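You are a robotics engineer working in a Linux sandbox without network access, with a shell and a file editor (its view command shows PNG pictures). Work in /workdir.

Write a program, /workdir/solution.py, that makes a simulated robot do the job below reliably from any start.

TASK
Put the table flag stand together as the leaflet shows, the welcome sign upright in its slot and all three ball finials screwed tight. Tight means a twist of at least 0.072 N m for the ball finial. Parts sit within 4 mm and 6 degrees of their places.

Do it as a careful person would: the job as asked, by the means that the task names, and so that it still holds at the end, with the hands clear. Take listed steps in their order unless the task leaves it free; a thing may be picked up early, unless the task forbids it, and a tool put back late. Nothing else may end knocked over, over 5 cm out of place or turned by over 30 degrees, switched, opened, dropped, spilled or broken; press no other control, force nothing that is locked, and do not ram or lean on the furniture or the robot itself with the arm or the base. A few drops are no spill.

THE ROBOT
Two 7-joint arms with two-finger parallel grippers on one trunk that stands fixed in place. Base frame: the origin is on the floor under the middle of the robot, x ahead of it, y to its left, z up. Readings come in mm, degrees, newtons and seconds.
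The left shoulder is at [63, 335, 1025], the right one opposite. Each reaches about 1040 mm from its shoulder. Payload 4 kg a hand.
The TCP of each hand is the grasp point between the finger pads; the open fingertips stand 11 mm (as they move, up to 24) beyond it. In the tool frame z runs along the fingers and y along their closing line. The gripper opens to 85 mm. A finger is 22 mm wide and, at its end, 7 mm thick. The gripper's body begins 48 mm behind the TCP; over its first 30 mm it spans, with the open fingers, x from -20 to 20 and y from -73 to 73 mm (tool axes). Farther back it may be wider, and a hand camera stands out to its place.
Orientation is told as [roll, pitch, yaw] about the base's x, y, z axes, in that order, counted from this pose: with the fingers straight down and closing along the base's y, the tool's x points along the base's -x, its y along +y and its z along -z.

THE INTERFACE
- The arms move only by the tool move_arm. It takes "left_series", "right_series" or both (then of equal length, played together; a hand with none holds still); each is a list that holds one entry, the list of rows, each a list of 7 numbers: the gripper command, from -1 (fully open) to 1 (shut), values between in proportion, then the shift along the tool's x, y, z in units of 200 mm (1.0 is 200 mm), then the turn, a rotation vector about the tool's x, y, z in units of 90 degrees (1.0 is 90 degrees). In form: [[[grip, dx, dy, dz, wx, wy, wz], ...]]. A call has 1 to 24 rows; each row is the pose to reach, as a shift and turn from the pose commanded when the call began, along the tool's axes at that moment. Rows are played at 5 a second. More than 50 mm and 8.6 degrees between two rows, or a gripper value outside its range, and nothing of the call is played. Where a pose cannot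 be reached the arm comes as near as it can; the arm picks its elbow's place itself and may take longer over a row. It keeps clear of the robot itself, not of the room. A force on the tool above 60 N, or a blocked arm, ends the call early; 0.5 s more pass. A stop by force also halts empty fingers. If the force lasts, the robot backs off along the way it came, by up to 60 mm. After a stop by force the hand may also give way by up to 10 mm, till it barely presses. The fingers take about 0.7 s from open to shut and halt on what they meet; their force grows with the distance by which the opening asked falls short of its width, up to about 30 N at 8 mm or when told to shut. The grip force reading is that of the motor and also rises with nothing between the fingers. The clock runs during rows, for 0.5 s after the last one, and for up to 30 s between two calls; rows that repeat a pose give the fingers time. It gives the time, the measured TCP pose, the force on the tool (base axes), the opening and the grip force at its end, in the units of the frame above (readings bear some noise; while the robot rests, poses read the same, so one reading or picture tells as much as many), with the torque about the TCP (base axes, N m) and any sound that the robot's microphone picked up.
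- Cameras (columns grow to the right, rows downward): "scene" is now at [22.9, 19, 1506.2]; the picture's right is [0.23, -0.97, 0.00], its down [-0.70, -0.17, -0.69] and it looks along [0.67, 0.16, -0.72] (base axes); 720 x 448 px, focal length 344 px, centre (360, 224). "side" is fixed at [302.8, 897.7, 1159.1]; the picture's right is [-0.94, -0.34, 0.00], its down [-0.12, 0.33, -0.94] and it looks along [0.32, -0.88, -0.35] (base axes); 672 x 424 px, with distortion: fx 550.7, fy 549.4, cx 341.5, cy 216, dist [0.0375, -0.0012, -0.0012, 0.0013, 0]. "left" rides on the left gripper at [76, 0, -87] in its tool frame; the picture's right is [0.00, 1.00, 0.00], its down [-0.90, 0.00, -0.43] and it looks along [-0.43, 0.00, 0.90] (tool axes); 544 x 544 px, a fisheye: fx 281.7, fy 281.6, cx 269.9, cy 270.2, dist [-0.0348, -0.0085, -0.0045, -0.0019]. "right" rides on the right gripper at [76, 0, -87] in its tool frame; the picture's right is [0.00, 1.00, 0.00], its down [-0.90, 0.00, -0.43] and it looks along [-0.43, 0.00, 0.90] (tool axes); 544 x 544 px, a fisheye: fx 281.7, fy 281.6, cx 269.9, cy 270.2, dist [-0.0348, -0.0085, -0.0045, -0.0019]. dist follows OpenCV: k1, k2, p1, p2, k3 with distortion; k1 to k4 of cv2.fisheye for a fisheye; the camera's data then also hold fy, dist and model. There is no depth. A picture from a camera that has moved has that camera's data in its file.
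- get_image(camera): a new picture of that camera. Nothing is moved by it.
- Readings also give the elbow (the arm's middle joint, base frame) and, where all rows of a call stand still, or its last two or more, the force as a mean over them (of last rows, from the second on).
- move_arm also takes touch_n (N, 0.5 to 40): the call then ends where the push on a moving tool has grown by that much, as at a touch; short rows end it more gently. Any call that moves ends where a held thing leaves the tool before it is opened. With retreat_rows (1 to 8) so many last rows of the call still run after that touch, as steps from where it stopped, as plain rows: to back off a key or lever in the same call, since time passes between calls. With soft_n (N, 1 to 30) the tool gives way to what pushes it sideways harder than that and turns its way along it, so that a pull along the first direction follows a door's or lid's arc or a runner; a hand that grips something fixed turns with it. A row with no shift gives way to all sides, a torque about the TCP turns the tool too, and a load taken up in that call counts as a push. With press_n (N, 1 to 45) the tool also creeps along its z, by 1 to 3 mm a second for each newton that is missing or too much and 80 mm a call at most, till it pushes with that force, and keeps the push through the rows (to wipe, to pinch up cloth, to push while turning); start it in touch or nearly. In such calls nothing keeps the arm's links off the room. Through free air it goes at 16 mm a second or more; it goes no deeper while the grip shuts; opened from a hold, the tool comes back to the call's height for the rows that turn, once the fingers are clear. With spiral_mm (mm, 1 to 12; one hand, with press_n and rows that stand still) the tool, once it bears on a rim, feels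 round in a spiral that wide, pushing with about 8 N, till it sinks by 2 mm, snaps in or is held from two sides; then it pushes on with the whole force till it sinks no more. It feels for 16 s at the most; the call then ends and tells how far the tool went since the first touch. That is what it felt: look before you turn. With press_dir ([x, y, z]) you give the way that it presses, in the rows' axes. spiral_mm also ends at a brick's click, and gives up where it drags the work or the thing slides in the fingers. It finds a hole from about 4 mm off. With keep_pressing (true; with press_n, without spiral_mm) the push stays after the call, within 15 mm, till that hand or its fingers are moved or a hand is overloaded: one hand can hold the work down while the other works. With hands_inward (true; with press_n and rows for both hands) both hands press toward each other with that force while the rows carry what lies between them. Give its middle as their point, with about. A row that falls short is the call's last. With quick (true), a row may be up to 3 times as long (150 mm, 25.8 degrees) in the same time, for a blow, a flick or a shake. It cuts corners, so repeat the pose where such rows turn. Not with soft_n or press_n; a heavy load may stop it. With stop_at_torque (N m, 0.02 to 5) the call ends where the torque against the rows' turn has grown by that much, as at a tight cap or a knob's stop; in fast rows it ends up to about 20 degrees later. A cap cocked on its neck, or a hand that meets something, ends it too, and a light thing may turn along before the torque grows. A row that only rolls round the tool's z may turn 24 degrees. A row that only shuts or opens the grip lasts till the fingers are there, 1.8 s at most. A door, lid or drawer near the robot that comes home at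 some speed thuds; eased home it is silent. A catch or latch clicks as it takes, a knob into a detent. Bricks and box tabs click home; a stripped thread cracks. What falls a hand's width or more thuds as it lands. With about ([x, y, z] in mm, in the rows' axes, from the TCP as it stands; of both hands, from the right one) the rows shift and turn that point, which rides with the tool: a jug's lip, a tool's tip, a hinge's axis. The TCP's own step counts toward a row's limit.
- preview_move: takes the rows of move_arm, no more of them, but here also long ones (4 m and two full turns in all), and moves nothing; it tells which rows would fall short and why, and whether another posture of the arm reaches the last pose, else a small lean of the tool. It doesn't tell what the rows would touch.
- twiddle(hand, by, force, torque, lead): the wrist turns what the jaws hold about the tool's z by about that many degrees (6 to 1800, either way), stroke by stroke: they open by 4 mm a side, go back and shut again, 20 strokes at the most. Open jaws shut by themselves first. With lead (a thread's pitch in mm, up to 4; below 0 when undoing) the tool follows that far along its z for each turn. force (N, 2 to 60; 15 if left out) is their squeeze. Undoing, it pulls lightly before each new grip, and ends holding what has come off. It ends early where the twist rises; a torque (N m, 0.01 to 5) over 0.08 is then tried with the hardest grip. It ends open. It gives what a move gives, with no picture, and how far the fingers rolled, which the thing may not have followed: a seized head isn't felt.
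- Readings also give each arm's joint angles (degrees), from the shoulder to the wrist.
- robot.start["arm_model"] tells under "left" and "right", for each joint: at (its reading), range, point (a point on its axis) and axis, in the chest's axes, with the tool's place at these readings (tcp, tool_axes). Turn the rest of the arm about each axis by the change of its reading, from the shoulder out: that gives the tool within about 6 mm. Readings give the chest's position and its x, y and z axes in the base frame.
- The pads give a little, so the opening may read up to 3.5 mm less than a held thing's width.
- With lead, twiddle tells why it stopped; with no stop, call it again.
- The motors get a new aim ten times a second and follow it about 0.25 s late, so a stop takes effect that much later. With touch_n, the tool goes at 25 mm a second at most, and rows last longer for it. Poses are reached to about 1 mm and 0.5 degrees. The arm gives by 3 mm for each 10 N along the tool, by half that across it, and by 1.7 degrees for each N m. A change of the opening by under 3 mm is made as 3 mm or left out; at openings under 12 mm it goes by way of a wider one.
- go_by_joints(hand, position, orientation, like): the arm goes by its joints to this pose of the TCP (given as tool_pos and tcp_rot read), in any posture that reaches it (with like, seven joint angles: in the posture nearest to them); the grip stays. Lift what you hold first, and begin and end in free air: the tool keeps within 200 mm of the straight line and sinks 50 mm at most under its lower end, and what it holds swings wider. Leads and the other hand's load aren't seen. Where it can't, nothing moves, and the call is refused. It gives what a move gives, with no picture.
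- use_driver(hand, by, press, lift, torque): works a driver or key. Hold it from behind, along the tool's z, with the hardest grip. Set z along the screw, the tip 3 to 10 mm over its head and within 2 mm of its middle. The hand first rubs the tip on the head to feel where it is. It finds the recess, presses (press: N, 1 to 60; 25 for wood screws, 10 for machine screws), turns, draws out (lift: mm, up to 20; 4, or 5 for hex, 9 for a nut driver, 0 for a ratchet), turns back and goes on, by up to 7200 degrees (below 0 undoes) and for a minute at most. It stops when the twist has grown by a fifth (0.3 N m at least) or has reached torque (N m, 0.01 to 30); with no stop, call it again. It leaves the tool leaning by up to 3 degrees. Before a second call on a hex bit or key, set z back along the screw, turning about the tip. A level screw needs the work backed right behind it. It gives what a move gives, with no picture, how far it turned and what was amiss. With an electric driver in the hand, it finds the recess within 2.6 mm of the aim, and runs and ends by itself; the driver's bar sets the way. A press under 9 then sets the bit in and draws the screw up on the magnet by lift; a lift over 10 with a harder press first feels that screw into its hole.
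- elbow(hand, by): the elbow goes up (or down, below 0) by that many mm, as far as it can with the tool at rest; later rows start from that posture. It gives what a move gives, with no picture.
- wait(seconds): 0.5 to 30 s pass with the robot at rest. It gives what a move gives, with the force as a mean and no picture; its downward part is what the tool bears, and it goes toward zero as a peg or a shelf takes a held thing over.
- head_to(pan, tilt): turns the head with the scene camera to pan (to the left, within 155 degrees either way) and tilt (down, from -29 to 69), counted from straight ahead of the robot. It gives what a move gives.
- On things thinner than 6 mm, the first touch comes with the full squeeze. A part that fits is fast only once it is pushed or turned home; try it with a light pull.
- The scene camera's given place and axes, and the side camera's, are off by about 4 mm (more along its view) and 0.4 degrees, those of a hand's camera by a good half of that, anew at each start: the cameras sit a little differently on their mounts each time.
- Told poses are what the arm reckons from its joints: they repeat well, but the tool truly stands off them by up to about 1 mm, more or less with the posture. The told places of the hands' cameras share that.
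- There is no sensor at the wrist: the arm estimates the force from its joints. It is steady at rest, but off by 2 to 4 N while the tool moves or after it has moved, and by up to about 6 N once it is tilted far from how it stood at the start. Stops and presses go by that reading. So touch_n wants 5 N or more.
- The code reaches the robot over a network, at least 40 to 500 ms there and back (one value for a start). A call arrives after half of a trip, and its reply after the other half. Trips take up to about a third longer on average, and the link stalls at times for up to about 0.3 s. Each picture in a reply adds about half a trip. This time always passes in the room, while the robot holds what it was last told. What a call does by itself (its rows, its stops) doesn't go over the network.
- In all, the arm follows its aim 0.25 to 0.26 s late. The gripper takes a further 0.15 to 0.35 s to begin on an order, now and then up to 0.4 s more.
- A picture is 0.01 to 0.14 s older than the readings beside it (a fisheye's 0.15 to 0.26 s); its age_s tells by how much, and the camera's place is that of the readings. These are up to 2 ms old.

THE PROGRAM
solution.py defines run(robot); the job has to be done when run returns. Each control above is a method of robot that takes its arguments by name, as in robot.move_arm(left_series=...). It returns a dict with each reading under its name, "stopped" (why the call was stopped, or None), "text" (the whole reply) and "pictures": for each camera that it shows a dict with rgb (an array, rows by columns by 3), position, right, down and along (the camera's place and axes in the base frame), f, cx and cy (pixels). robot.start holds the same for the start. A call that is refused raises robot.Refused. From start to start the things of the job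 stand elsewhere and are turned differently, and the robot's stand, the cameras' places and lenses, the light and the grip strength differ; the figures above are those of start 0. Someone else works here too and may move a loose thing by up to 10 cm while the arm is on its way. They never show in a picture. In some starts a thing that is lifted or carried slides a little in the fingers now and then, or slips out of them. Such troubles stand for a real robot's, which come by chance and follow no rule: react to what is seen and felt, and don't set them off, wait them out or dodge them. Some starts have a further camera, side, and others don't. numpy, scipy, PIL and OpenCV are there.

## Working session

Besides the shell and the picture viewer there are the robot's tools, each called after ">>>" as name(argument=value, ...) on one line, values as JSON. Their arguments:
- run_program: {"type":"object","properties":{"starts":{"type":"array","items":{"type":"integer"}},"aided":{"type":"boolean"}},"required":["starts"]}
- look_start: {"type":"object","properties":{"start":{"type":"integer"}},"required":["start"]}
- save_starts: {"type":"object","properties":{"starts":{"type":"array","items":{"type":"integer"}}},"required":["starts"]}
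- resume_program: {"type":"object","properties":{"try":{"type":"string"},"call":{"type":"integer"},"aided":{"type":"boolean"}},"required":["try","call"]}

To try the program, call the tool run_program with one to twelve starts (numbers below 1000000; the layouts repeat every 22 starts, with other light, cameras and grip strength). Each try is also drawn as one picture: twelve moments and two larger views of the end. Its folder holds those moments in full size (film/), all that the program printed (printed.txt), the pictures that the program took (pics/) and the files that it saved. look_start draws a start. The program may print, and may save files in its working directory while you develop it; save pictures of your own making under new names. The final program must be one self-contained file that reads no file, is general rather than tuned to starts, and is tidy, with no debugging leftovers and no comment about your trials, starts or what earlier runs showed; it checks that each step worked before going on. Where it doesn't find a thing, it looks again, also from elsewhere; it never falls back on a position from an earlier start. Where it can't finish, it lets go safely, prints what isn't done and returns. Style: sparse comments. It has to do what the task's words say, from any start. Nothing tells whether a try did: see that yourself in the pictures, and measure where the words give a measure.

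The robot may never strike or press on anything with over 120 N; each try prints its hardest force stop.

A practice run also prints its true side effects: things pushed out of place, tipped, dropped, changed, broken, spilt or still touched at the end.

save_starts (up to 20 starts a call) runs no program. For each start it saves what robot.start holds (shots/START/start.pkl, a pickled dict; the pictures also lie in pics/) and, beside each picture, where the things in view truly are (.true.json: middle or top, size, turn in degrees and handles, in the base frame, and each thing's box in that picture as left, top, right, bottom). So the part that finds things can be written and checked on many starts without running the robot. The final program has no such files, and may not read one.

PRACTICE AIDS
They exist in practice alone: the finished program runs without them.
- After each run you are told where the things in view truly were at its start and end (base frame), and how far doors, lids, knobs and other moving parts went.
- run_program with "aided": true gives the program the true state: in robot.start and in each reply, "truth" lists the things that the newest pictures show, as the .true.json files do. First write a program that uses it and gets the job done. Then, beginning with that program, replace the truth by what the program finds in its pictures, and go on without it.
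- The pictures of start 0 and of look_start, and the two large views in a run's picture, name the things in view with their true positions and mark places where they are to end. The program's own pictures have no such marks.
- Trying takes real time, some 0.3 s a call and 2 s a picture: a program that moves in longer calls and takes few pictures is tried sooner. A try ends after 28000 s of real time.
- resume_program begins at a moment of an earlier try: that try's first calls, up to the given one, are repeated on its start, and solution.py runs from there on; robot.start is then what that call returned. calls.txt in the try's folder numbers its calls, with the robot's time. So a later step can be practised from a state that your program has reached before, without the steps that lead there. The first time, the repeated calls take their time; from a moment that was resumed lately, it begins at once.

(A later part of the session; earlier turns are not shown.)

```bash
cd /workdir/dev; cat a_core.py b_boxes.py b_shapes.py
```

```text
import copy
import itertools
from collections import namedtuple

import cv2
import numpy as np
from scipy.spatial.transform import Rotation

HANDS = ("left", "right")
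X, Y, Z = np.eye(3)
DOWN = np.diag([-1.0, 1.0, -1.0])


# ---------------------------------------------------------------- geometry

def vec(*v):
    return np.array(v, float)


def norm(v):
    return float(np.linalg.norm(v))


def unit(v):
    v = np.asarray(v, float)
    return v / (np.linalg.norm(v, axis=-1, keepdims=True) + 1e-12)


def rot(axis, degrees):
    return Rotation.from_rotvec(unit(axis) * np.radians(degrees)).as_matrix()


def rotvec(R):
    return Rotation.from_matrix(R).as_rotvec(degrees=True)


def from_rotvec(w):
    return Rotation.from_rotvec(np.array(w, float), degrees=True).as_matrix()


def angle(a, b):
    return float(np.degrees(np.arccos(np.clip(unit(a) @ unit(b), -1, 1))))


def heading(v):
    return float(np.degrees(np.arctan2(v[1], v[0])))


def level(degrees):
    return vec(np.cos(np.radians(degrees)), np.sin(np.radians(degrees)), 0)


def wrap(degrees):
    return (degrees + 180) % 360 - 180


def frame(z, x):
    z = unit(z)
    x = unit(x - (x @ z) * z)
    return np.column_stack([x, np.cross(z, x), z])


def pose(p=(0, 0, 0), R=np.eye(3)):
    T = np.eye(4)
    T[:3, :3], T[:3, 3] = R, p
    return T


def inv(T):
    return pose(-T[:3, :3].T @ T[:3, 3], T[:3, :3].T)


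def apply(T, points):
    return np.asarray(points, float) @ T[:3, :3].T + T[:3, 3]


def shifted(T, d):
    out = np.array(T)
    out[..., :3, 3] += d
    return out


def backed(T, distance):
    return shifted(T, -distance * T[..., :3, 2])


def turned(T, R, about):
    return pose(about + R @ (T[:3, 3] - about), R @ T[:3, :3])


def swing(a, b):
    """The shortest turn that takes direction a to b."""
    return rot(np.cross(a, b), angle(a, b))


def blend(A, B, t):
    w = rotvec(A[:3, :3].T @ B[:3, :3])
    return pose(A[:3, 3] + t * (B[:3, 3] - A[:3, 3]), A[:3, :3] @ from_rotvec(t * w))


def gap(A, B):
    return norm(A[:3, 3] - B[:3, 3]), norm(rotvec(A[:3, :3].T @ B[:3, :3]))


def tool_down(camera_heading, lean=0.0, lean_heading=None):
    """Tool axes with the fingers down; a lean swings them toward lean_heading."""
    R = frame(-Z, level(camera_heading))
    way = level(camera_heading if lean_heading is None else lean_heading)
    return rot(np.cross(way, Z), lean) @ R


# -------------------------------------------------------------- kinematics

def spin(axis, q):
    K = np.cross(np.eye(3), axis)
    q = np.radians(q)[:, None, None]
    return np.eye(3) + np.sin(q) * K + (1 - np.cos(q)) * (K @ K)


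class Chain:
    def __init__(self, model, chest):
        P, A = np.array(model["point"], float), unit(model["axis"])
        tcp, axes = np.array(model["tcp"], float), np.array(model["tool_axes"], float)
        for i, q in enumerate(model["at"]):
            R = rot(A[i], -q)
            P[i + 1:] = (P[i + 1:] - P[i]) @ R.T + P[i]
            A[i + 1:] = A[i + 1:] @ R.T
            tcp, axes = R @ (tcp - P[i]) + P[i], axes @ R.T
        self.points, self.axes = P + chest, np.round(A)
        self.tcp, self.tool = tcp + chest, np.round(axes.T)
        self.low, self.high = np.array(model["range"], float).T
        self.sign = self.axes.sum(1)
        self.shoulder = vec(*self.points[0, :2], self.points[1, 2])
        self.upper, self.fore, self.hand = np.diff([*self.points[1::2, 2], self.tcp[2]])

    def forward(self, q):
        n = len(q)
        R, p = np.tile(np.eye(3), (n, 1, 1)), np.tile(self.points[0], (n, 1))
        joints, axes = np.empty((n, 7, 3)), np.empty((n, 7, 3))
        for i, link in enumerate(np.diff([*self.points, self.tcp], axis=0)):
            joints[:, i], axes[:, i] = p, R @ self.axes[i]
            R = R @ spin(self.axes[i], q[:, i])
            p = p + R @ link
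        return p, R @ self.tool, joints, axes

    def refine(self, q, T, rounds=6):
        for i in range(rounds + 1):
            p, R, joints, axes = self.forward(q)
            turn = 0.5 * np.cross(R, T[..., :3, :3], axis=-2).sum(-1)
            err = np.concatenate([T[..., :3, 3] - p, 300 * turn], 1)
            if i < rounds:
                J = np.concatenate([np.cross(axes, p[:, None] - joints), 300 * axes], 2)
                step = J @ np.linalg.solve(J.transpose(0, 2, 1) @ J + 30 * np.eye(6), err[..., None])
                q = np.clip(q + np.clip(np.degrees(step[..., 0]), -15, 15), self.low, self.high)
        return q, np.linalg.norm(err, axis=1)

    def margin(self, q):
        return np.minimum(q - self.low, self.high - q).min(-1)

    def postures(self, T):
        """Joint angles that reach T, over the elbow's swing and both wrist branches."""
        reach = T[:3, 3] - self.hand * T[:3, 2] - self.shoulder
        d = norm(reach)
        if not 330 < d < self.upper + self.fore - 4:
            return np.empty((0, 7))
        F = frame(reach, Z)
        along = (d * d + self.upper ** 2 - self.fore ** 2) / (2 * d)
        around = np.radians(np.arange(-100, 101, 10.0))[:, None]
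        elbow = along * F[:, 2] + np.sqrt(self.upper ** 2 - along ** 2) * (
            np.cos(around) * F[:, 0] + np.sin(around) * F[:, 1])
        q, R = [], np.eye(3)
        for link in (elbow, reach - elbow, np.tile(T[:3, 2], (len(elbow), 1))):
            v = unit((link[:, None] @ R)[:, 0])
            q += [np.degrees(np.arctan2(v[:, 1], v[:, 0])), np.degrees(np.arccos(v[:, 2]))]
            R = R @ spin(Z, q[-2]) @ spin(Y, q[-1])
        x = (T[:3, :3] @ self.tool.T)[:, 0] @ R
        q = np.column_stack(q + [np.degrees(np.arctan2(x[:, 1], x[:, 0]))])
        q = wrap(np.vstack([q, q * [1, 1, 1, 1, 1, -1, 1] + [0, 0, 0, 0, 180, 0, 180]]) * self.sign)
        q = q[self.margin(q) > 0]
        if len(q):
            q, err = self.refine(q, T, 4)
            q = q[(err < 1) & (self.margin(q) > 3)]
        return q


# ------------------------------------------------------------------- boxes

NOTHING = np.empty((0, 4, 4))


def box(x, y, z):
    """An oriented box: a pose whose last row holds the half sizes."""
    low, high = np.sort(np.array([x, y, z], float)).T
    B = pose((low + high) / 2)
    B[3, :3] = (high - low) / 2
    return B


def placed(T, boxes):
    out = np.array(boxes, float).reshape(-1, 4, 4)
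    out[:, :3] = T[:3, :3] @ out[:, :3]
    out[:, :3, 3] += T[:3, 3]
    return out


def grid(*axes):
    return np.stack(np.meshgrid(*axes, indexing="ij"), -1).reshape(-1, len(axes))


def beads(boxes):
    """Spheres (x, y, z, radius) that fill the boxes."""
    out = [np.empty((0, 4))]
    for B in boxes:
        radius = B[3, :3].min()
        room = B[3, :3] - radius
        counts = np.ceil(2 * room / max(1.3 * radius, 6) - 0.05).astype(int) + 1
        P = apply(B, grid(*[np.linspace(-r, r, n) for r, n in zip(room, counts)]))
        out.append(np.column_stack([P, np.full(len(P), radius)]))
    return np.vstack(out)


def carried(T, spheres):
    """The spheres, or points, at each of the poses T."""
    P = spheres[:, :3] @ T[:, :3, :3].transpose(0, 2, 1) + T[:, None, :3, 3]
    return np.concatenate([P, np.broadcast_to(spheres[:, 3:], (*P.shape[:2], spheres.shape[1] - 3))], 2)


def dots(points):
    return np.concatenate([points, 0 * points[..., :1]], -1)


def clearance(spheres, boxes, enough=40.0):
    """Least distance to the boxes for each row of spheres; below 0 inside one."""
    S = spheres.reshape(-1, 4)
    least = np.full(len(S), float(enough))
    for B in boxes:
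        reach = np.abs(B[:3, :3]) @ B[3, :3] + enough
        near = np.flatnonzero(np.abs(S[:, 2] - B[2, 3]) < reach[2] + S[:, 3])
        near = near[(np.abs(S[near, :2] - B[:2, 3]) < reach[:2] + S[near, 3:]).all(1)]
        out = np.abs((S[near, :3] - B[:3, 3]) @ B[:3, :3]) - B[3, :3]
        d = np.linalg.norm(np.maximum(out, 0), axis=1) + np.minimum(out.max(1), 0)
        least[near] = np.minimum(least[near], d - S[near, 3])
    return least.reshape(spheres.shape[:2]).min(1, initial=enough)


def hidden(eye, points, boxes, slack=0.3):
    """Which of the points lie behind a box as seen from eye."""
    R, half = boxes[:, :3, :3], boxes[:, None, 3, :3]
    origin = (eye - boxes[:, None, :3, 3]) @ R
    way = (points - eye) @ R + 1e-9
    a, b = (-half - origin) / way, (half - origin) / way
    enter, leave = np.minimum(a, b).max(2), np.maximum(a, b).min(2)
    end = 1 - slack / np.linalg.norm(points - eye, axis=1)
    return ((enter < leave) & (enter > 0) & (enter < end)).any(0)


def fingertip(opening):
    """How far the fingers end beyond the TCP."""
    return np.sqrt(57.15 ** 2 - (opening / 2 - 4.9) ** 2) - 32.05


def hand_boxes(opening):
    inner, tip = opening / 2, fingertip(opening)
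    outer = 63 + 0.13 * opening
    fingers = [((-11, 11), (inner, inner + 7), (tip - 37, tip)),
               ((-11, 11), (inner, inner + 13), (tip - 44, tip - 6)),
               ((-19, 19), (inner + 2, inner + 31), (tip - 68, tip - 42)),
               ((-19, 19), (inner + 8, (inner + 31 + outer) / 2), (tip - 82, tip - 55)),
               ((-19, 19), (25, outer), (-78 - 0.15 * opening, -52))]
    return np.array([box(x, side * np.array(y), z) for x, y, z in fingers for side in (1, -1)] + [
        box((-20, 20), (-42, 42), (-104, -48)), box((-38, 38), (-38, 38), (-225, -98)),
        box((-47, 47), (-47, 47), (-356, -190)), box((-58, -28), (-20, 20), (-121, -81)),
        box((35, 79), (-46, 46), (-170, -134)), box((35, 68), (-6, 6), (-124, -103)),
        box((65, 99), (-16, 16), (-116, -82))])


def finger_beads(opening):
    boxes = hand_boxes(opening)[:4]
    corners = [apply(B, grid((-1, 1), (-1, 1), (1,)) * B[3, :3]) for B in boxes]
    return np.vstack([beads(boxes), dots(np.vstack(corners))])


def palm_beads(opening):
    return beads(hand_boxes(opening)[4:])


def hand_beads(opening):
    return np.vstack([finger_beads(opening), palm_beads(opening)])


# ------------------------------------------------------------------ shapes

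TABLE = 740.0
UPRIGHT = np.eye(3)
ROLLS = range(0, 360, 15)


def block(x, y, z):
    return grid(x, y, z).astype(float)


def drum(radius, z, x=0.0, y=0.0):
    ring = radius * np.array([level(a) for a in range(0, 360, 12)])
    return np.vstack([ring + (x, y, height) for height in z])


def ball(radius, z):
    return np.vstack([drum(radius * np.cos(a), [z + radius * np.sin(a)]) for a in np.linspace(-1.5, 1.5, 17)])


def diamond(half_x, half_z, y):
    return vec((-half_x, 0, 0), (0, 0, half_z), (half_x, 0, 0), (0, 0, -half_z)) + (36, y, 0)


class Shape:
    """Convex solids and flat marks for the edge fit, coloured probes for the search.

    rests lists the ways it can stand or lie, as (axes, height of the origin over the table);
    play is how far it may be off such a rest, in mm and degrees. Edges under floor lie in shadow.
    """

    def __init__(self, solids, probes=(), rests=(), marks=(), play=(0.5, 0.1), floor=-np.inf):
        self.solids, self.probes, self.rests, self.marks = solids, probes, rests, marks
        self.play, self.floor = play, floor
        self.boxes = np.array([box(*zip(V.min(0), V.max(0))) for _, V in solids])
        self.corners = np.vstack([V for _, V in solids])
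        self.middle = (self.corners.min(0) + self.corners.max(0)) / 2
        self.grasps = []


class Grasps:
    """Ways to pinch a shape at one width, each given as (point, closing line, approach, depth, cost).

    The fingertips end depth past the point; bite is the least that they must reach below it
    where a surface is in their way. The hand camera is best on the side that camera points to.
    With a slew, the fingers come in that many degrees askew and turn the thing as they shut.
    """

    def __init__(self, shape, width, opening, ways, camera, bite=6.0, shut=0.0, slews=()):
        self.width, self.opening, self.bite, self.shut, self.slew = width, opening, bite, shut, 0.0
        rows = [(pose(point - (fingertip(width) - depth) * unit(z), frame(z, side * np.cross(y, z))), depth, cost)
                for point, y, z, depth, cost in ways for side in (1, -1)]
        T, depth, cost = map(np.array, zip(*rows))
        hand, body = hand_boxes(width + 2), np.vstack([beads(shape.boxes), dots(shape.corners)])
        hand[:, 3, 0] += 1.5
        free = clearance(carried(np.linalg.inv(T), body), hand, 2) > -1
        self.T, self.depth, self.cost = T[free], depth[free], (cost - T[:, :3, 0] @ camera)[free]
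        shape.grasps.append(self)
        for slew, side in grid(slews, (1, -1)):
            askew = copy.copy(self)
            askew.slew, askew.opening = side * slew, opening + 0.5 * slew
            shape.grasps.append(askew)


def around_axis(heights, slopes, best):
    return [(height * Z, level(roll + 90), rot(level(roll + 90), -slope) @ -Z, 11, abs(slope - best) / 30)
            for height in heights for slope in slopes for roll in ROLLS]


def base_shape():
    return Shape(
        [("white", block((-120, 120), (-37.5, 37.5), (0, 8))), ("white", block((-120, 120), (-9.5, 37.5), (8, 30))),
         ("brass", block((-53.2, 53.2), (-29.8, -19.6), (8, 16)))],
        [("white", grid((-112, -60, -30, 30, 60, 112), (-3, 31), (30,))),
         ("white", grid((-110, -75, 75, 110), (-31,), (8,))),
         ("-white", np.vstack([grid((-135, 135), (-25, 0, 25), (15,)), grid((-100, 0, 100), (-50, 55), (15,))])),
         ("brass", grid((-40, 0, 40), (-29, -21), (15,)))],
        [(UPRIGHT, 0)],
        [("crease", block((-120, 120), y, (z,))) for y, z in (((-37.8, -9.5), 8), ((-9.5, 37.4), 30))]
        + [("dark", drum(4.7, [30.0], *hole[:2])) for hole in HOLES], floor=1)


def sign_shape():
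    shape = Shape(
        [("blue", block((-49.7, 49.7), (-1.9, 1.9), (0, 36)))],
        [("blue", np.vstack([grid(np.linspace(-46, 46, 7), (0,), (29, 34)), grid((-47, 47), (0,), (12, 21))])),
         ("-blue", np.vstack([grid((-57, 57), (0,), (12, 30)), grid((-35, 0, 35), (-9, 9), (44,))]))],
        [(UPRIGHT, 8), (rot(X, 90), 2)], play=(1, 1))
    Grasps(shape, 4, 12, [(vec(x, 0, z), Y, rot(Y, lean) @ -Z, 7, abs(x) / 25 + abs(lean) / 40 + z / 4)
                          for x in (-40, -20, 0, 20, 40) for z in (26, 30, 34) for lean in range(-75, 76, 15)], 0 * Z)
    return shape


def mast_shape(extra):
    steps = [(8.9, 21, 25), (6, 25, 75 + extra), (3.4, 75 + extra, 127 + extra), (2.35, 127 + extra, 137 + extra)]
    pin = np.vstack([drum(3.9, [0]), drum(4.7, (1, 21))])
    shape = Shape([("brass", pin)] + [("brass", drum(r, z)) for r, *z in steps],
                  [("brass", grid((0,), (0,), np.linspace(24, 130 + extra, 14))),
                   ("-brass", grid((0,), (0,), (150 + extra, 160 + extra, 170 + extra)))],
                  [(UPRIGHT, 7), (rot(Y, 94), 10)], play=(1, 1.5))
    Grasps(shape, 12, 26, around_axis([58], (35, 45, 60, 75, 90, 105), 45), -1.5 * Z, bite=5)
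    return shape


def finial_shape():
    shape = Shape(
        [("brass", drum(7, (0, 8))), ("brass", drum(8.4, (8, 13.4))), ("brass", ball(8.9, BALL))],
        [("brass", np.vstack([grid((0,), (-4, 4), (2, 8)), grid((0,), (-6.5, 0, 6.5), (13, 21)), [(0, 0, 27)]])),
         ("-brass", np.vstack([grid((0,), (-10, 10), (1, 5)), grid((0,), (-13, 13), (21,)), [(0, 0, -6), (0, 0, 35)]]))],
        [(rot(Y, 88), 8)], play=(0.7, 3))
    Grasps(shape, 18, 28, around_axis([BALL], (45, 60, 75, 90, 105, 120, 135), 60), -Z, slews=(15, 30))
    return shape


def flag_shape(colour, mark):
    halves = [np.array([(x, y, s * z) for x, z in ((6, 0), (66, 0), (77.6, 27.5), (6, 27.5)) for y in (-0.8, 0.8)])
              for s in (1, -1)]
    cloth = (colour, np.vstack([grid((0, 14, 58), (0,), (-22, 0, 22)), grid((36, 70), (0,), (-23, 23)),
                                grid((0,), (-5, 5), (-22, 22))]))
    emblem = (mark, diamond(10.5, 12, 0))
    around = ("-" + colour, np.vstack([grid((-13,), (0,), (-15, 15)), grid((15, 65), (0,), (-35, 35)), [(76, 0, 0)]]))
    shape = Shape([(colour, drum(7, (-27.5, 27.5)))] + [(colour, half) for half in halves],
                  [emblem, cloth, around] if colour == "white" else [cloth, emblem, around],
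                  [(UPRIGHT, 27.5), (UPRIGHT, 41.5), (rot(Y, 4.7) @ rot(X, 90), 7), (rot(X, 90), 17)],
                  [(c, diamond(*size, y)) for c, size in ((mark, (14.3, 16.4)), ("-" + mark, (6.2, 7.1)))
                   for y in (-0.85, 0.85)], play=(5, 10))
    both = (1, -1)
    Grasps(shape, 1.6, 16, [(vec(x, 0, 17 * s), Y, rot(Y, lean) @ Z * -s, 9, x / 30 + abs(lean) / 40)
                            for x in (23, 30, 44) for s in both for lean in range(-75, 76, 15)],
           -0.7 * X, slews=(15, 30))
    Grasps(shape, 55, 63, [(vec(x, 0, 0), Z, rot(Z, lean) @ Y * s, 8, x / 10 + abs(lean) / 12)
                           for x in (21, 26, 32, 40) for s in both for lean in range(-50, 51, 10)],
           -0.7 * X, bite=2.8, shut=47, slews=(15,))
    Grasps(shape, 14, 20, [(vec(0, 0, z), rot(Z, s * tilt) @ X, rot(Z, s * tilt) @ rot(X, lean) @ Y * -s,
                            (tilt / 8 - 11 * abs(np.sin(np.radians(lean)))) / np.cos(np.radians(lean)),
                            7 + abs(lean) / 15 + abs(tilt - 20) / 10 + abs(z) / 15)
                           for z in (-12, 0, 12) for s in both for tilt in (15, 20, 30, 45)
                           for lean in range(-30, 31, 15)], 0 * Z, bite=1.5, slews=(15,))
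    return shape


def flag_holder_shape():
    inside = np.vstack([grid((-47, 47), np.linspace(-95, 95, 5), (14,)), grid((-24, 0, 24), (-95, 95), (14,))])
    outside = inside + 13 * np.sign(inside) * (np.abs(inside) == (47, 95, -1))
    pegs = [("peg", drum(3, (14, 42), -34, y)) for y in (-70, 0, 70)]
    return Shape([("board", block((-52.5, 52.5), (-100, 100), (0, 14))), *pegs],
                 [("board", inside), ("-board", outside)], [(UPRIGHT, 0)])


def leaflet_shape():
    R = rot(X, -25)
    shape = Shape([("white", block((-210, 210), (0, 2), (0, 294)) @ R.T)],
                  [("white", np.vstack([grid(np.linspace(-200, 200, 9), (0,), (6, 20)),
                                        grid((-203, 203), (0,), (50, 90, 130))]) @ R.T),
                   ("-white", np.vstack([grid((-222, 222), (0,), (10, 50, 90)) @ R.T,
                                         grid(np.linspace(-200, 200, 7), (-12,), (0,))]))],
                  [(UPRIGHT, 0)], play=(0.5, 0.5))
    shape.boxes = placed(pose(R=R), box((-210, 210), (0, 250), (0, 294)))
    return shape


HOLES = [vec(x, 14.1, 30) for x in (-90, 0, 90)]
SLOT = vec(0, -24.7, 16)
BALL = 21.0
# Under the mast's top: the middle of the flag's sleeve, and the foot of a finial that is set on
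SLEEVE, ENGAGED = 34.5, 2.0
THREAD, PITCH = 5.0, 0.8
BASE, SIGN, FINIAL, LEAFLET = base_shape(), sign_shape(), finial_shape(), leaflet_shape()
SHORT_MAST, TALL_MAST, FLAG_HOLDER = mast_shape(0), mast_shape(35), flag_holder_shape()
PINK_FLAG, RED_FLAG, WHITE_FLAG = flag_shape("pink", "white"), flag_shape("red", "white"), flag_shape("white", "blue")
SIGN_HOLDER = Shape([("board", block((-60, 60), (-18, 18), (0, 8))), ("board", block((-55, 55), (-7, 7), (8, 16)))])
MAST_HOLDER = Shape([("board", block((-100, 100), (-35, 35), (0, 28)))])


class Part:
    """A thing on the table, or riding on a host: another part or a hand."""

    def __init__(self, name, shape, T=None):
        self.name, self.shape, self.host, self.local = name, shape, None, T

    @property
    def T(self):
        return self.host.T @ self.local if self.host else self.local

    @T.setter
    def T(self, T):
        self.local = inv(self.host.T) @ T if self.host else T

    def rides_on(self, other):
        return self is other or isinstance(self.host, Part) and self.host.rides_on(other)

    def hand_to(self, host):
        T, self.host = self.T, host
        self.T = T

    @property
    def boxes(self):
        return NOTHING if self.local is None else placed(self.T, self.shape.boxes)

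    @property
    def middle(self):
        return apply(self.T, self.shape.middle)


def top_of(mast):
    return mast.shape.corners[:, 2].max()
```

```bash
cd /workdir/dev; cat c_vision.py
```

```text
# ------------------------------------------------------------------ vision

AREA = vec((470, -430), (1000, 640))
# log(red / green) and log(green / blue), counted from those of the table's wood
HUES = {"wood": (0.01, 0.05), "white": (-0.14, -0.18), "brass": (0.15, 0.58), "red": (0.75, -0.06),
        "pink": (0.28, -0.33), "blue": (-0.46, -0.5)}


def ramp(v, low, high):
    return np.clip((v - low) / (high - low), 0, 1)


def in_area(P):
    return ((P[..., :2] > AREA[0]) & (P[..., :2] < AREA[1])).all(-1)


class Picture:
    """A hand camera's picture; blockers are the robot's own boxes in it."""

    def __init__(self, data, tool, blockers):
        self.tool, self.blockers, self.told = tool, blockers, vec(*data["position"])
        self.eye, self.axes = self.told, np.column_stack([data[k] for k in ("right", "down", "along")])
        self.f, self.centre, self.dist = data["f"], vec(data["cx"], data["cy"]), data["dist"]
        self.rgb = cv2.GaussianBlur(np.float32(data["rgb"]), (0, 0), 0.7)
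        r, g, b = np.log(self.rgb + 6).transpose(2, 0, 1)
        self.tones = np.dstack([r - g, g - b, g])
        self.pixels = grid(np.arange(2, self.rgb.shape[0], 4), np.arange(2, self.rgb.shape[1], 4))[:, ::-1]
        self.rays = self.ray(self.pixels)
        self.open = np.linalg.norm(self.pixels - self.centre, axis=1) < 1.02 * self.f
        self.maps = {}
        self.mask(blockers)

    def mask(self, boxes):
        """Counts the pixels that show these boxes as unseen."""
        self.open = self.open & ~hidden(self.eye, self.eye + 2000 * self.rays, boxes)
        self.free = np.kron(self.open.reshape(self.rgb.shape[0] // 4, -1), np.ones((4, 4), bool))
        self.free[[0, -1]] = self.free[:, [0, -1]] = False
        return self

    def bend(self, theta):
        return theta * (1 + theta ** 2 * np.polyval(self.dist[::-1], theta ** 2))

    def project(self, P):
        d = (P - self.eye) @ self.axes
        r = np.hypot(d[..., 0], d[..., 1]) + 1e-9
        theta = np.minimum(np.arctan2(r, d[..., 2]), 1.4)
        return self.centre + d[..., :2] * (self.f * self.bend(theta) / r)[..., None]

    def ray(self, uv):
        d = (uv - self.centre) / self.f
        angles = np.linspace(0, 1.4, 100)
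        theta = np.interp(np.linalg.norm(d, axis=1), self.bend(angles), angles)[:, None]
        return np.hstack([unit(d) * np.sin(theta), np.cos(theta)]) @ self.axes.T

    def at_height(self, rays, z):
        return self.eye + rays * ((z - self.eye[2]) / np.minimum(rays[:, 2], -1e-3))[:, None]

    def index(self, uv):
        u, v = np.moveaxis(np.clip(np.rint(uv), 0, vec(*self.free.shape[::-1]) - 1).astype(int), -1, 0)
        return v, u

    def table_tones(self):
        tones = self.tones[self.index(self.pixels[self.open & in_area(self.at_height(self.rays, TABLE))])]
        return tones[np.linalg.norm(tones[:, :2] - np.median(tones[:, :2], 0), axis=1) < 0.08]

    def develop(self, wood, lens_offset):
        self.eye = self.told + self.tool[:3, :3] @ lens_offset
        a, b, light = (self.tones - np.float32(wood)).transpose(2, 0, 1)
        distance = np.array([np.hypot(a - hue[0], b - hue[1]) for hue in HUES.values()])
        weight = np.exp((distance.min(0) - distance) / 0.07)
        maps = dict(zip(HUES, weight / weight.sum(0)))
        maps["white"] *= ramp(light, -0.9, -0.45)
        maps["dark"] = ramp(-light, 0.25, 0.85)
        maps["board"] = cv2.GaussianBlur(maps["wood"] * ramp(light + 3 * b, -0.4, 0.8), (0, 0), 1)
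        maps["peg"] = ramp(-light, -0.4, 0.6)
        self.maps = maps

    def shade(self, colour, uv, exact=False):
        image = self.maps[colour.lstrip("-")]
        value = sample(image, uv) if exact else image[self.index(uv)]
        return 1 - value if colour[0] == "-" else value


def sample(image, uv):
    return cv2.remap(image, np.float32(uv), None, cv2.INTER_LINEAR, borderMode=cv2.BORDER_REPLICATE)


def agreement(colour, P, pictures, unseen=0.0):
    total, count = 0.3 * unseen, 0.3
    for picture in pictures:
        uv = picture.project(P)
        free = picture.free[picture.index(uv)]
        total, count = total + free * picture.shade(colour, uv), count + free
    return total / count


def likeness(shape, poses, pictures, unseen=0.0):
    """How well the colours at the shape's probes suit each of the poses, from 0 to 1."""
    scores = [agreement(colour, carried(poses, probes), pictures, unseen).mean(1) for colour, probes in shape.probes]
    return scores[0] ** 0.8 * np.prod(np.add(scores[1:], 0.15) / 1.15, 0) ** 0.7


def scatter(shape, poses, sigma, rng):
    """The poses, shaken about the shape's middle by sigma (x, y, z, and turns about them)."""
    noise = rng.normal(0, sigma, (len(poses), 6))
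    out = poses.copy()
    out[:, :3, :3] = from_rotvec(noise[:, 3:]) @ poses[:, :3, :3]
    out[:, :3, 3] += noise[:, :3] + (poses[:, :3, :3] - out[:, :3, :3]) @ shape.middle
    return out


def guesses(shape, pictures, scenery, rng, count):
    """Resting poses that put one of the shape's probes where the pictures agree on its colour."""
    colour, probes = shape.probes[0]
    rests = np.array([pose((0, 0, TABLE + z), R) for R, z in shape.rests])
    T = scatter(shape, rests[rng.integers(len(rests), size=600)], vec(0, 0, *shape.play, shape.play[1], 0) / 2, rng)
    pins = carried(T, probes)[np.arange(len(T)), rng.integers(len(probes), size=len(T))]
    which, spots = [np.empty(0, int)], [np.empty((0, 3))]
    for picture in pictures:
        rays = picture.rays[picture.open & (picture.shade(colour, picture.pixels) > 0.5)]
        if len(rays):
            which.append(rng.integers(len(T), size=3000))
            spots.append(picture.at_height(rays[rng.integers(len(rays), size=3000)], pins[which[-1], 2]))
    which, spots = np.concatenate(which), np.vstack(spots)
    weight = in_area(spots) * agreement(colour, spots, pictures) ** 3 * (clearance(dots(spots[:, None]), scenery, 4) > 3)
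    if weight.sum() < 1:
        return NOTHING
    _, cell, crowd = np.unique(np.floor(spots / 20), axis=0, return_inverse=True, return_counts=True)
    weight /= crowd[cell] + 10
    chosen = rng.choice(len(spots), count, p=weight / weight.sum())
    turns = np.tile(np.eye(4), (count, 1, 1))
    turns[:, :3, :3], turns[:, :3, 3] = spin(Z, rng.uniform(0, 360, count)), spots[chosen]
    return turns @ shifted(T[which[chosen]], -pins[which[chosen]])


def distinct(shape, poses, scores, apart, count):
    """Indices of the best poses that differ from each other by more than apart."""
    marks = carried(poses, shape.probes[0][1][[0, -1]])
    keep, left = [], np.argsort(-scores)
    while len(left) and len(keep) < count:
        keep.append(left[0])
        left = left[np.linalg.norm(marks[left] - marks[left[0]], axis=2).max(1) > apart]
    return keep


def climb(shape, poses, pictures, sigma, rng, count):
    """The count best distinct poses, each improved by shrinking random steps."""
    scores = likeness(shape, poses, pictures)
    for scale, keep in zip((1, 0.8, 0.6, 0.45, 0.3, 0.2, 0.12), (10, 8, 6, 4, 3, 2, 2)):
        best = distinct(shape, poses, scores, 10, keep * count)
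        poses = np.repeat(poses[best], 240 // keep, 0)
        poses = scatter(shape, poses, scale * sigma * (np.arange(len(poses)) % (240 // keep) > 0)[:, None], rng)
        scores = likeness(shape, poses, pictures).reshape(len(best), -1)
        poses, scores = poses[scores.argmax(1) + scores.shape[1] * np.arange(len(best))], scores.max(1)
    return poses[distinct(shape, poses, scores, 10, count)]


def outline(shape, eye, spacing):
    """The shape's visible edges as (colour, points, tangents, outward normals) in its own frame."""
    pieces, cones, out = [*shape.solids, *shape.marks], [], []
    for _, V in pieces:
        W = (V - eye) @ frame(V.mean(0) - eye, vec(0.6, 0.5, 0.4))
        ring = V[cv2.convexHull(np.float32(100 * W[:, :2] / np.maximum(W[:, 2:], 1)), returnPoints=False).ravel()]
        edge = np.roll(ring, -1, 0) - ring
        cones.append((ring, edge, np.cross(edge, unit(ring - eye))))
    for i, ((colour, _), (ring, edge, normal)) in enumerate(zip(pieces, cones)):
        length = np.linalg.norm(normal, axis=1) + 1e-9
        ends = np.cumsum(length)
        at = np.arange(spacing / 2, ends[-1], spacing)
        k = np.searchsorted(ends, at)
        P, N = ring[k] + edge[k] * (1 - (ends[k] - at) / length[k])[:, None], unit(normal[k])
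        keep = ~hidden(eye, P, shape.boxes[[c != colour or i >= len(shape.solids) for c, _ in shape.solids]])
        keep &= P[:, 2] > shape.floor
        for j, (c, _) in enumerate(shape.solids):
            if c == colour and j != i:
                keep &= ((P + 0.5 * N - eye) @ cones[j][2].T > 0).any(1)
        if keep.any():
            out.append((colour, P[keep], unit(edge[k][keep]), N[keep]))
    return out


def edges(picture, part, blockers, reach):
    """Rows of (point, pixels per mm across the edge, pixels to the edge found, its strength)."""
    eye = apply(inv(part.T), picture.eye)
    steps = np.arange(-reach - 2, reach + 2.01, 0.5)
    rows = [np.empty((0, 8))]
    for colour, P, T, N in outline(part.shape, eye, 3.5 * norm(eye - part.shape.middle) / picture.f):
        P, T, N = apply(part.T, P), T @ part.T[:3, :3].T, N @ part.T[:3, :3].T
        uv = picture.project(P)
        seen = picture.free[picture.index(uv)] & ~hidden(picture.eye, P, blockers) & (P[:, 2] > TABLE - 3)
        if not seen.any():
            continue
        P, T, N, uv = P[seen], T[seen], N[seen], uv[seen]
        across = unit((picture.project(P + 0.1 * T) - uv) @ [[0, 1], [-1, 0]])
        gain = 10 * ((picture.project(P + 0.1 * N) - uv) * across).sum(1, keepdims=True)
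        line = uv[:, None] + steps[:, None] * (across * np.sign(gain))[:, None]
        rgb, gate = sample(picture.rgb, line), 0.6
        if colour != "crease":
            shade = picture.shade(colour, line, True)
            gate = np.clip(0.3 + shade[:, :-6] - shade[:, 6:], 0, 1)
        contrast = np.linalg.norm(rgb[:, 2:-4] - rgb[:, 4:-2], axis=2) / (rgb.mean((1, 2))[:, None] + 30)
        response = np.sqrt(contrast) * gate
        k = 1 + (response[:, 1:-1] / (1 + (steps[4:-4] / (1.5 * reach)) ** 2)).argmax(1)
        before, peak, after = (response[np.arange(len(P)), k + d] for d in (-1, 0, 1))
        offset = steps[k + 3] + 0.25 * np.clip((after - before) / (2 * peak - before - after + 1e-6), -1, 1)
        strength = np.minimum(peak / 0.3, 1) * (peak >= np.maximum(before, after))
        rows.append(np.column_stack([P, N * np.abs(gain), offset, strength]))
    return np.vstack(rows)


def fit(parts, priors, pictures, scenery, reaches=(8, 6, 4, 3, 2, 2), play=(0.2, 1.5)):
    """Fits the parts' poses on their hosts to the edges; a prior is (frame, sigma along and about its axes).

    play is how far the first picture's camera, and each other one, may be off its place. Blur may widen or
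    narrow an outline, so that is left free too. Returns, for each part and picture, how many edge points
    were in view and how well they matched.
    """
    starts, eyes = [(part.local, part.T) for part in parts], [picture.eye for picture in pictures]
    shape, n = (len(parts), len(pictures)), 6 * len(parts)
    m = n + 3 * len(pictures)
    sigma = np.concatenate([s for _, s in priors] + [[play[j > 0]] * 3 for j in range(len(pictures))]
                           + [np.full(np.prod(shape), 0.5)]) + 1e-3
    x = np.zeros(len(sigma))
    for reach in reaches:
        found, J = [], []
        for part in parts:
            others = [scenery] + [other.boxes for other in parts if other is not part]
            for j, picture in enumerate(pictures):
                rows = edges(picture, part, np.concatenate(others + [picture.blockers]), reach)
                A = np.zeros((len(rows), len(x)))
                for i, (F, _) in enumerate(priors):
                    if part.rides_on(parts[i]):
                        moment = np.radians(np.cross(rows[:, :3] - apply(F, x[6 * i:6 * i + 3]), rows[:, 3:6]))
                        A[:, 6 * i:6 * i + 6] = np.hstack([rows[:, 3:6] @ F[:3, :3], moment @ F[:3, :3]])
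                A[:, n + 3 * j:n + 3 * j + 3] = -rows[:, 3:6]
                A[:, m + len(J)] = 1
                found.append(rows[:, 6:])
                J.append(A)
        J, (offset, strength) = np.vstack(J), np.vstack(found).T
        step = np.zeros(len(x))
        for scale in np.geomspace(reach, reach / 3, 5):
            weight = strength ** 2 / (1 + ((offset - J @ step) / scale) ** 2) ** 2 / 1.5 ** 2
            step = np.linalg.solve((J.T * weight) @ J + np.diag(sigma ** -2), J.T @ (weight * offset) - x / sigma ** 2)
        x[:m] += step[:m]
        for part, (F, _), (local, T), move in zip(parts, priors, starts, x[:n].reshape(-1, 6)):
            part.local = local @ inv(T) @ F @ pose(move[:3], from_rotvec(move[3:])) @ inv(F) @ T
        for j, picture in enumerate(pictures):
            picture.eye = eyes[j] + x[n + 3 * j:n + 3 * j + 3]
    for picture, eye in zip(pictures, eyes):
        picture.eye = eye
    match = np.split(strength / (1 + (offset - J @ step) ** 4), np.cumsum([len(f) for f in found])[:-1])
    return np.reshape([len(k) for k in match], shape), np.reshape([k.sum() for k in match], shape)


def presence(part, pictures, scenery):
    """The share of the part's unhidden probes that show its colour; 1 if too few are in view."""
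    colour, probes = next(group for group in part.shape.probes if group[0] == part.shape.solids[0][0])
    P, shades = apply(part.T, probes), []
    for picture in pictures:
        uv = picture.project(P)
        seen = picture.free[picture.index(uv)] & ~hidden(picture.eye, P, scenery)
        nearby = [picture.shade(colour, uv[seen] + d) for d in grid((-3, 0, 3), (-3, 0, 3))]
        shades += list(np.max(nearby, 0))
    return np.mean(shades) if len(shades) >= 0.7 * len(probes) else 1.0


def rate(shape, T, pictures, masked, scenery, slack=1.0):
    """Fits a loose part from pose T; gives how well the pictures bear it out, from 0 to 1, and the pose."""
    part = Part("", shape, T)
    near = np.argsort([norm(picture.eye - part.middle) for picture in pictures])[:6]
    prior = pose(part.middle), vec(10, 10, *slack * np.repeat(shape.play, (1, 2)), 15)
    seen, matched = fit([part], [prior], [pictures[i] for i in near], scenery, (5, 3, 2, 2), (0.8, 0.8))
    quality = matched.sum() / (seen.sum() + 15) * likeness(shape, part.T[None], [masked[i] for i in near], 0.6)[0]
    return np.sqrt(quality) * (clearance(dots(part.middle[None, None]), scenery, 1)[0] > -2), part.T


def search(shape, pictures, scenery, decoys, rng, count=1, slack=1.0, hints=()):
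    """Where such parts rest, as (quality, pose), the best first; decoys are known things of their colours."""
    lift, tilt = np.multiply(shape.play, slack)
    masked = [copy.copy(picture).mask(decoys) for picture in pictures]
    poses = guesses(shape, masked, scenery, rng, 5000)
    if len(poses):
        poses = climb(shape, poses, masked, vec(6, 6, lift, tilt, tilt, 12), rng, 2 + 2 * count)
    found, best = [rate(shape, T, pictures, masked, scenery, slack) for T in (*poses, *hints)], []
    for quality, T in sorted(found, key=lambda f: -f[0]):
        if quality > 0.12 and all(norm(apply(T, shape.middle) - apply(B, shape.middle)) > 15 for _, B in best):
            best.append((quality, T))
    return best


def realigned(part, prior, pictures, scenery, rng):
    """The pose, well beyond the prior's range if need be, whose outline best follows its colour's border."""
    (F, sigma), best, rims = prior, np.zeros(6), []
    for picture in pictures:
        eye = apply(inv(part.T), picture.eye)
        pixel = norm(eye - part.shape.middle) / picture.f
        for colour, P, _, N in outline(part.shape, eye, 5 * pixel):
            seen = ~hidden(picture.eye, apply(part.T, P), np.concatenate([scenery, picture.blockers]))
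            if colour != "crease":
                rims.append((picture, colour, P[seen], pixel * N[seen]))
    for scale, width in ((2.5, 4), (1.2, 3), (0.6, 2), (0.3, 1.5)):
        x = np.vstack([best, best + rng.normal(0, scale, (400, 6))])
        moves = np.tile(np.eye(4), (len(x), 1, 1))
        moves[:, :3, 3], moves[:, :3, :3] = x[:, :3] * sigma[:3], from_rotvec(x[:, 3:] * sigma[3:])
        poses, score = F @ moves @ inv(F) @ part.T, -0.1 * (x ** 2).sum(1)
        for picture, colour, P, N in rims:
            inner, outer = (picture.project(carried(poses, P + side * width * N)) for side in (-1, 1))
            step = picture.shade(colour, inner) - picture.shade(colour, outer)
            score += (step * picture.free[picture.index(inner)]).sum(1)
        best = x[score.argmax()]
    return poses[score.argmax()]


def swivelled(flag, pictures, scenery):
    """The flag's pose, turned about its sleeve if its edges fit clearly better so."""
    def support(turn):
        part = Part("", flag.shape, flag.T @ pose(R=rot(Z, turn)))
        rows = np.vstack([edges(picture, part, np.concatenate([scenery, picture.blockers]), 5) for picture in pictures])
        return (rows[:, 7] / (1 + (rows[:, 6] / 2.5) ** 4) - 0.4).sum() + 6 * (turn == 0) - abs(turn) / 30

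    return flag.T @ pose(R=rot(Z, max(range(-180, 180, 4), key=support)))


def track(parts, priors, pictures, scenery, doubted=None, other=None):
    """Fits the parts, and again with the doubted one at another pose, which is kept if it is clearly better."""
    starts = [part.local for part in parts]
    seen, matched = fit(parts, priors, pictures, scenery)
    if doubted:
        first, moved = [part.local for part in parts], [part.rides_on(doubted) for part in parts]
        for part, local in zip(parts, starts):
            part.local = local
        doubted.T = other
        seen_there, matched_there = fit(parts, priors, pictures, scenery, (5, 4, 3, 2, 2))
        if (matched_there - matched)[moved].sum() > 5 + 0.2 * max(0, (seen_there - seen)[moved].sum()):
            return seen_there, matched_there
        for part, local in zip(parts, first):
            part.local = local
    return seen, matched


def lens_offset(pictures, opening):
    """How far the camera sits off its told place, from where it sees the open fingers' pads."""
    pads = Shape([("dark", vec((-11, 0, 0), (8, 0, 0), (-11, 0, -30)) + (0, side * opening / 2, fingertip(opening)))
                  for side in (1, -1)])
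    rows = []
    for picture in map(copy.copy, pictures):
        picture.blockers, picture.free = NOTHING, np.ones_like(picture.free)
        part = Part("", pads, picture.tool)
        _, matched = fit([part], [(picture.tool, vec(5, 5, 5, 0, 0, 0))], [picture], NOTHING, (12, 8, 5, 3, 2, 2))
        rows.append((matched.sum(), *-(inv(picture.tool) @ part.T)[:3, 3]))
    return np.median(sorted(rows)[len(rows) // 3:], 0)[1:]
```

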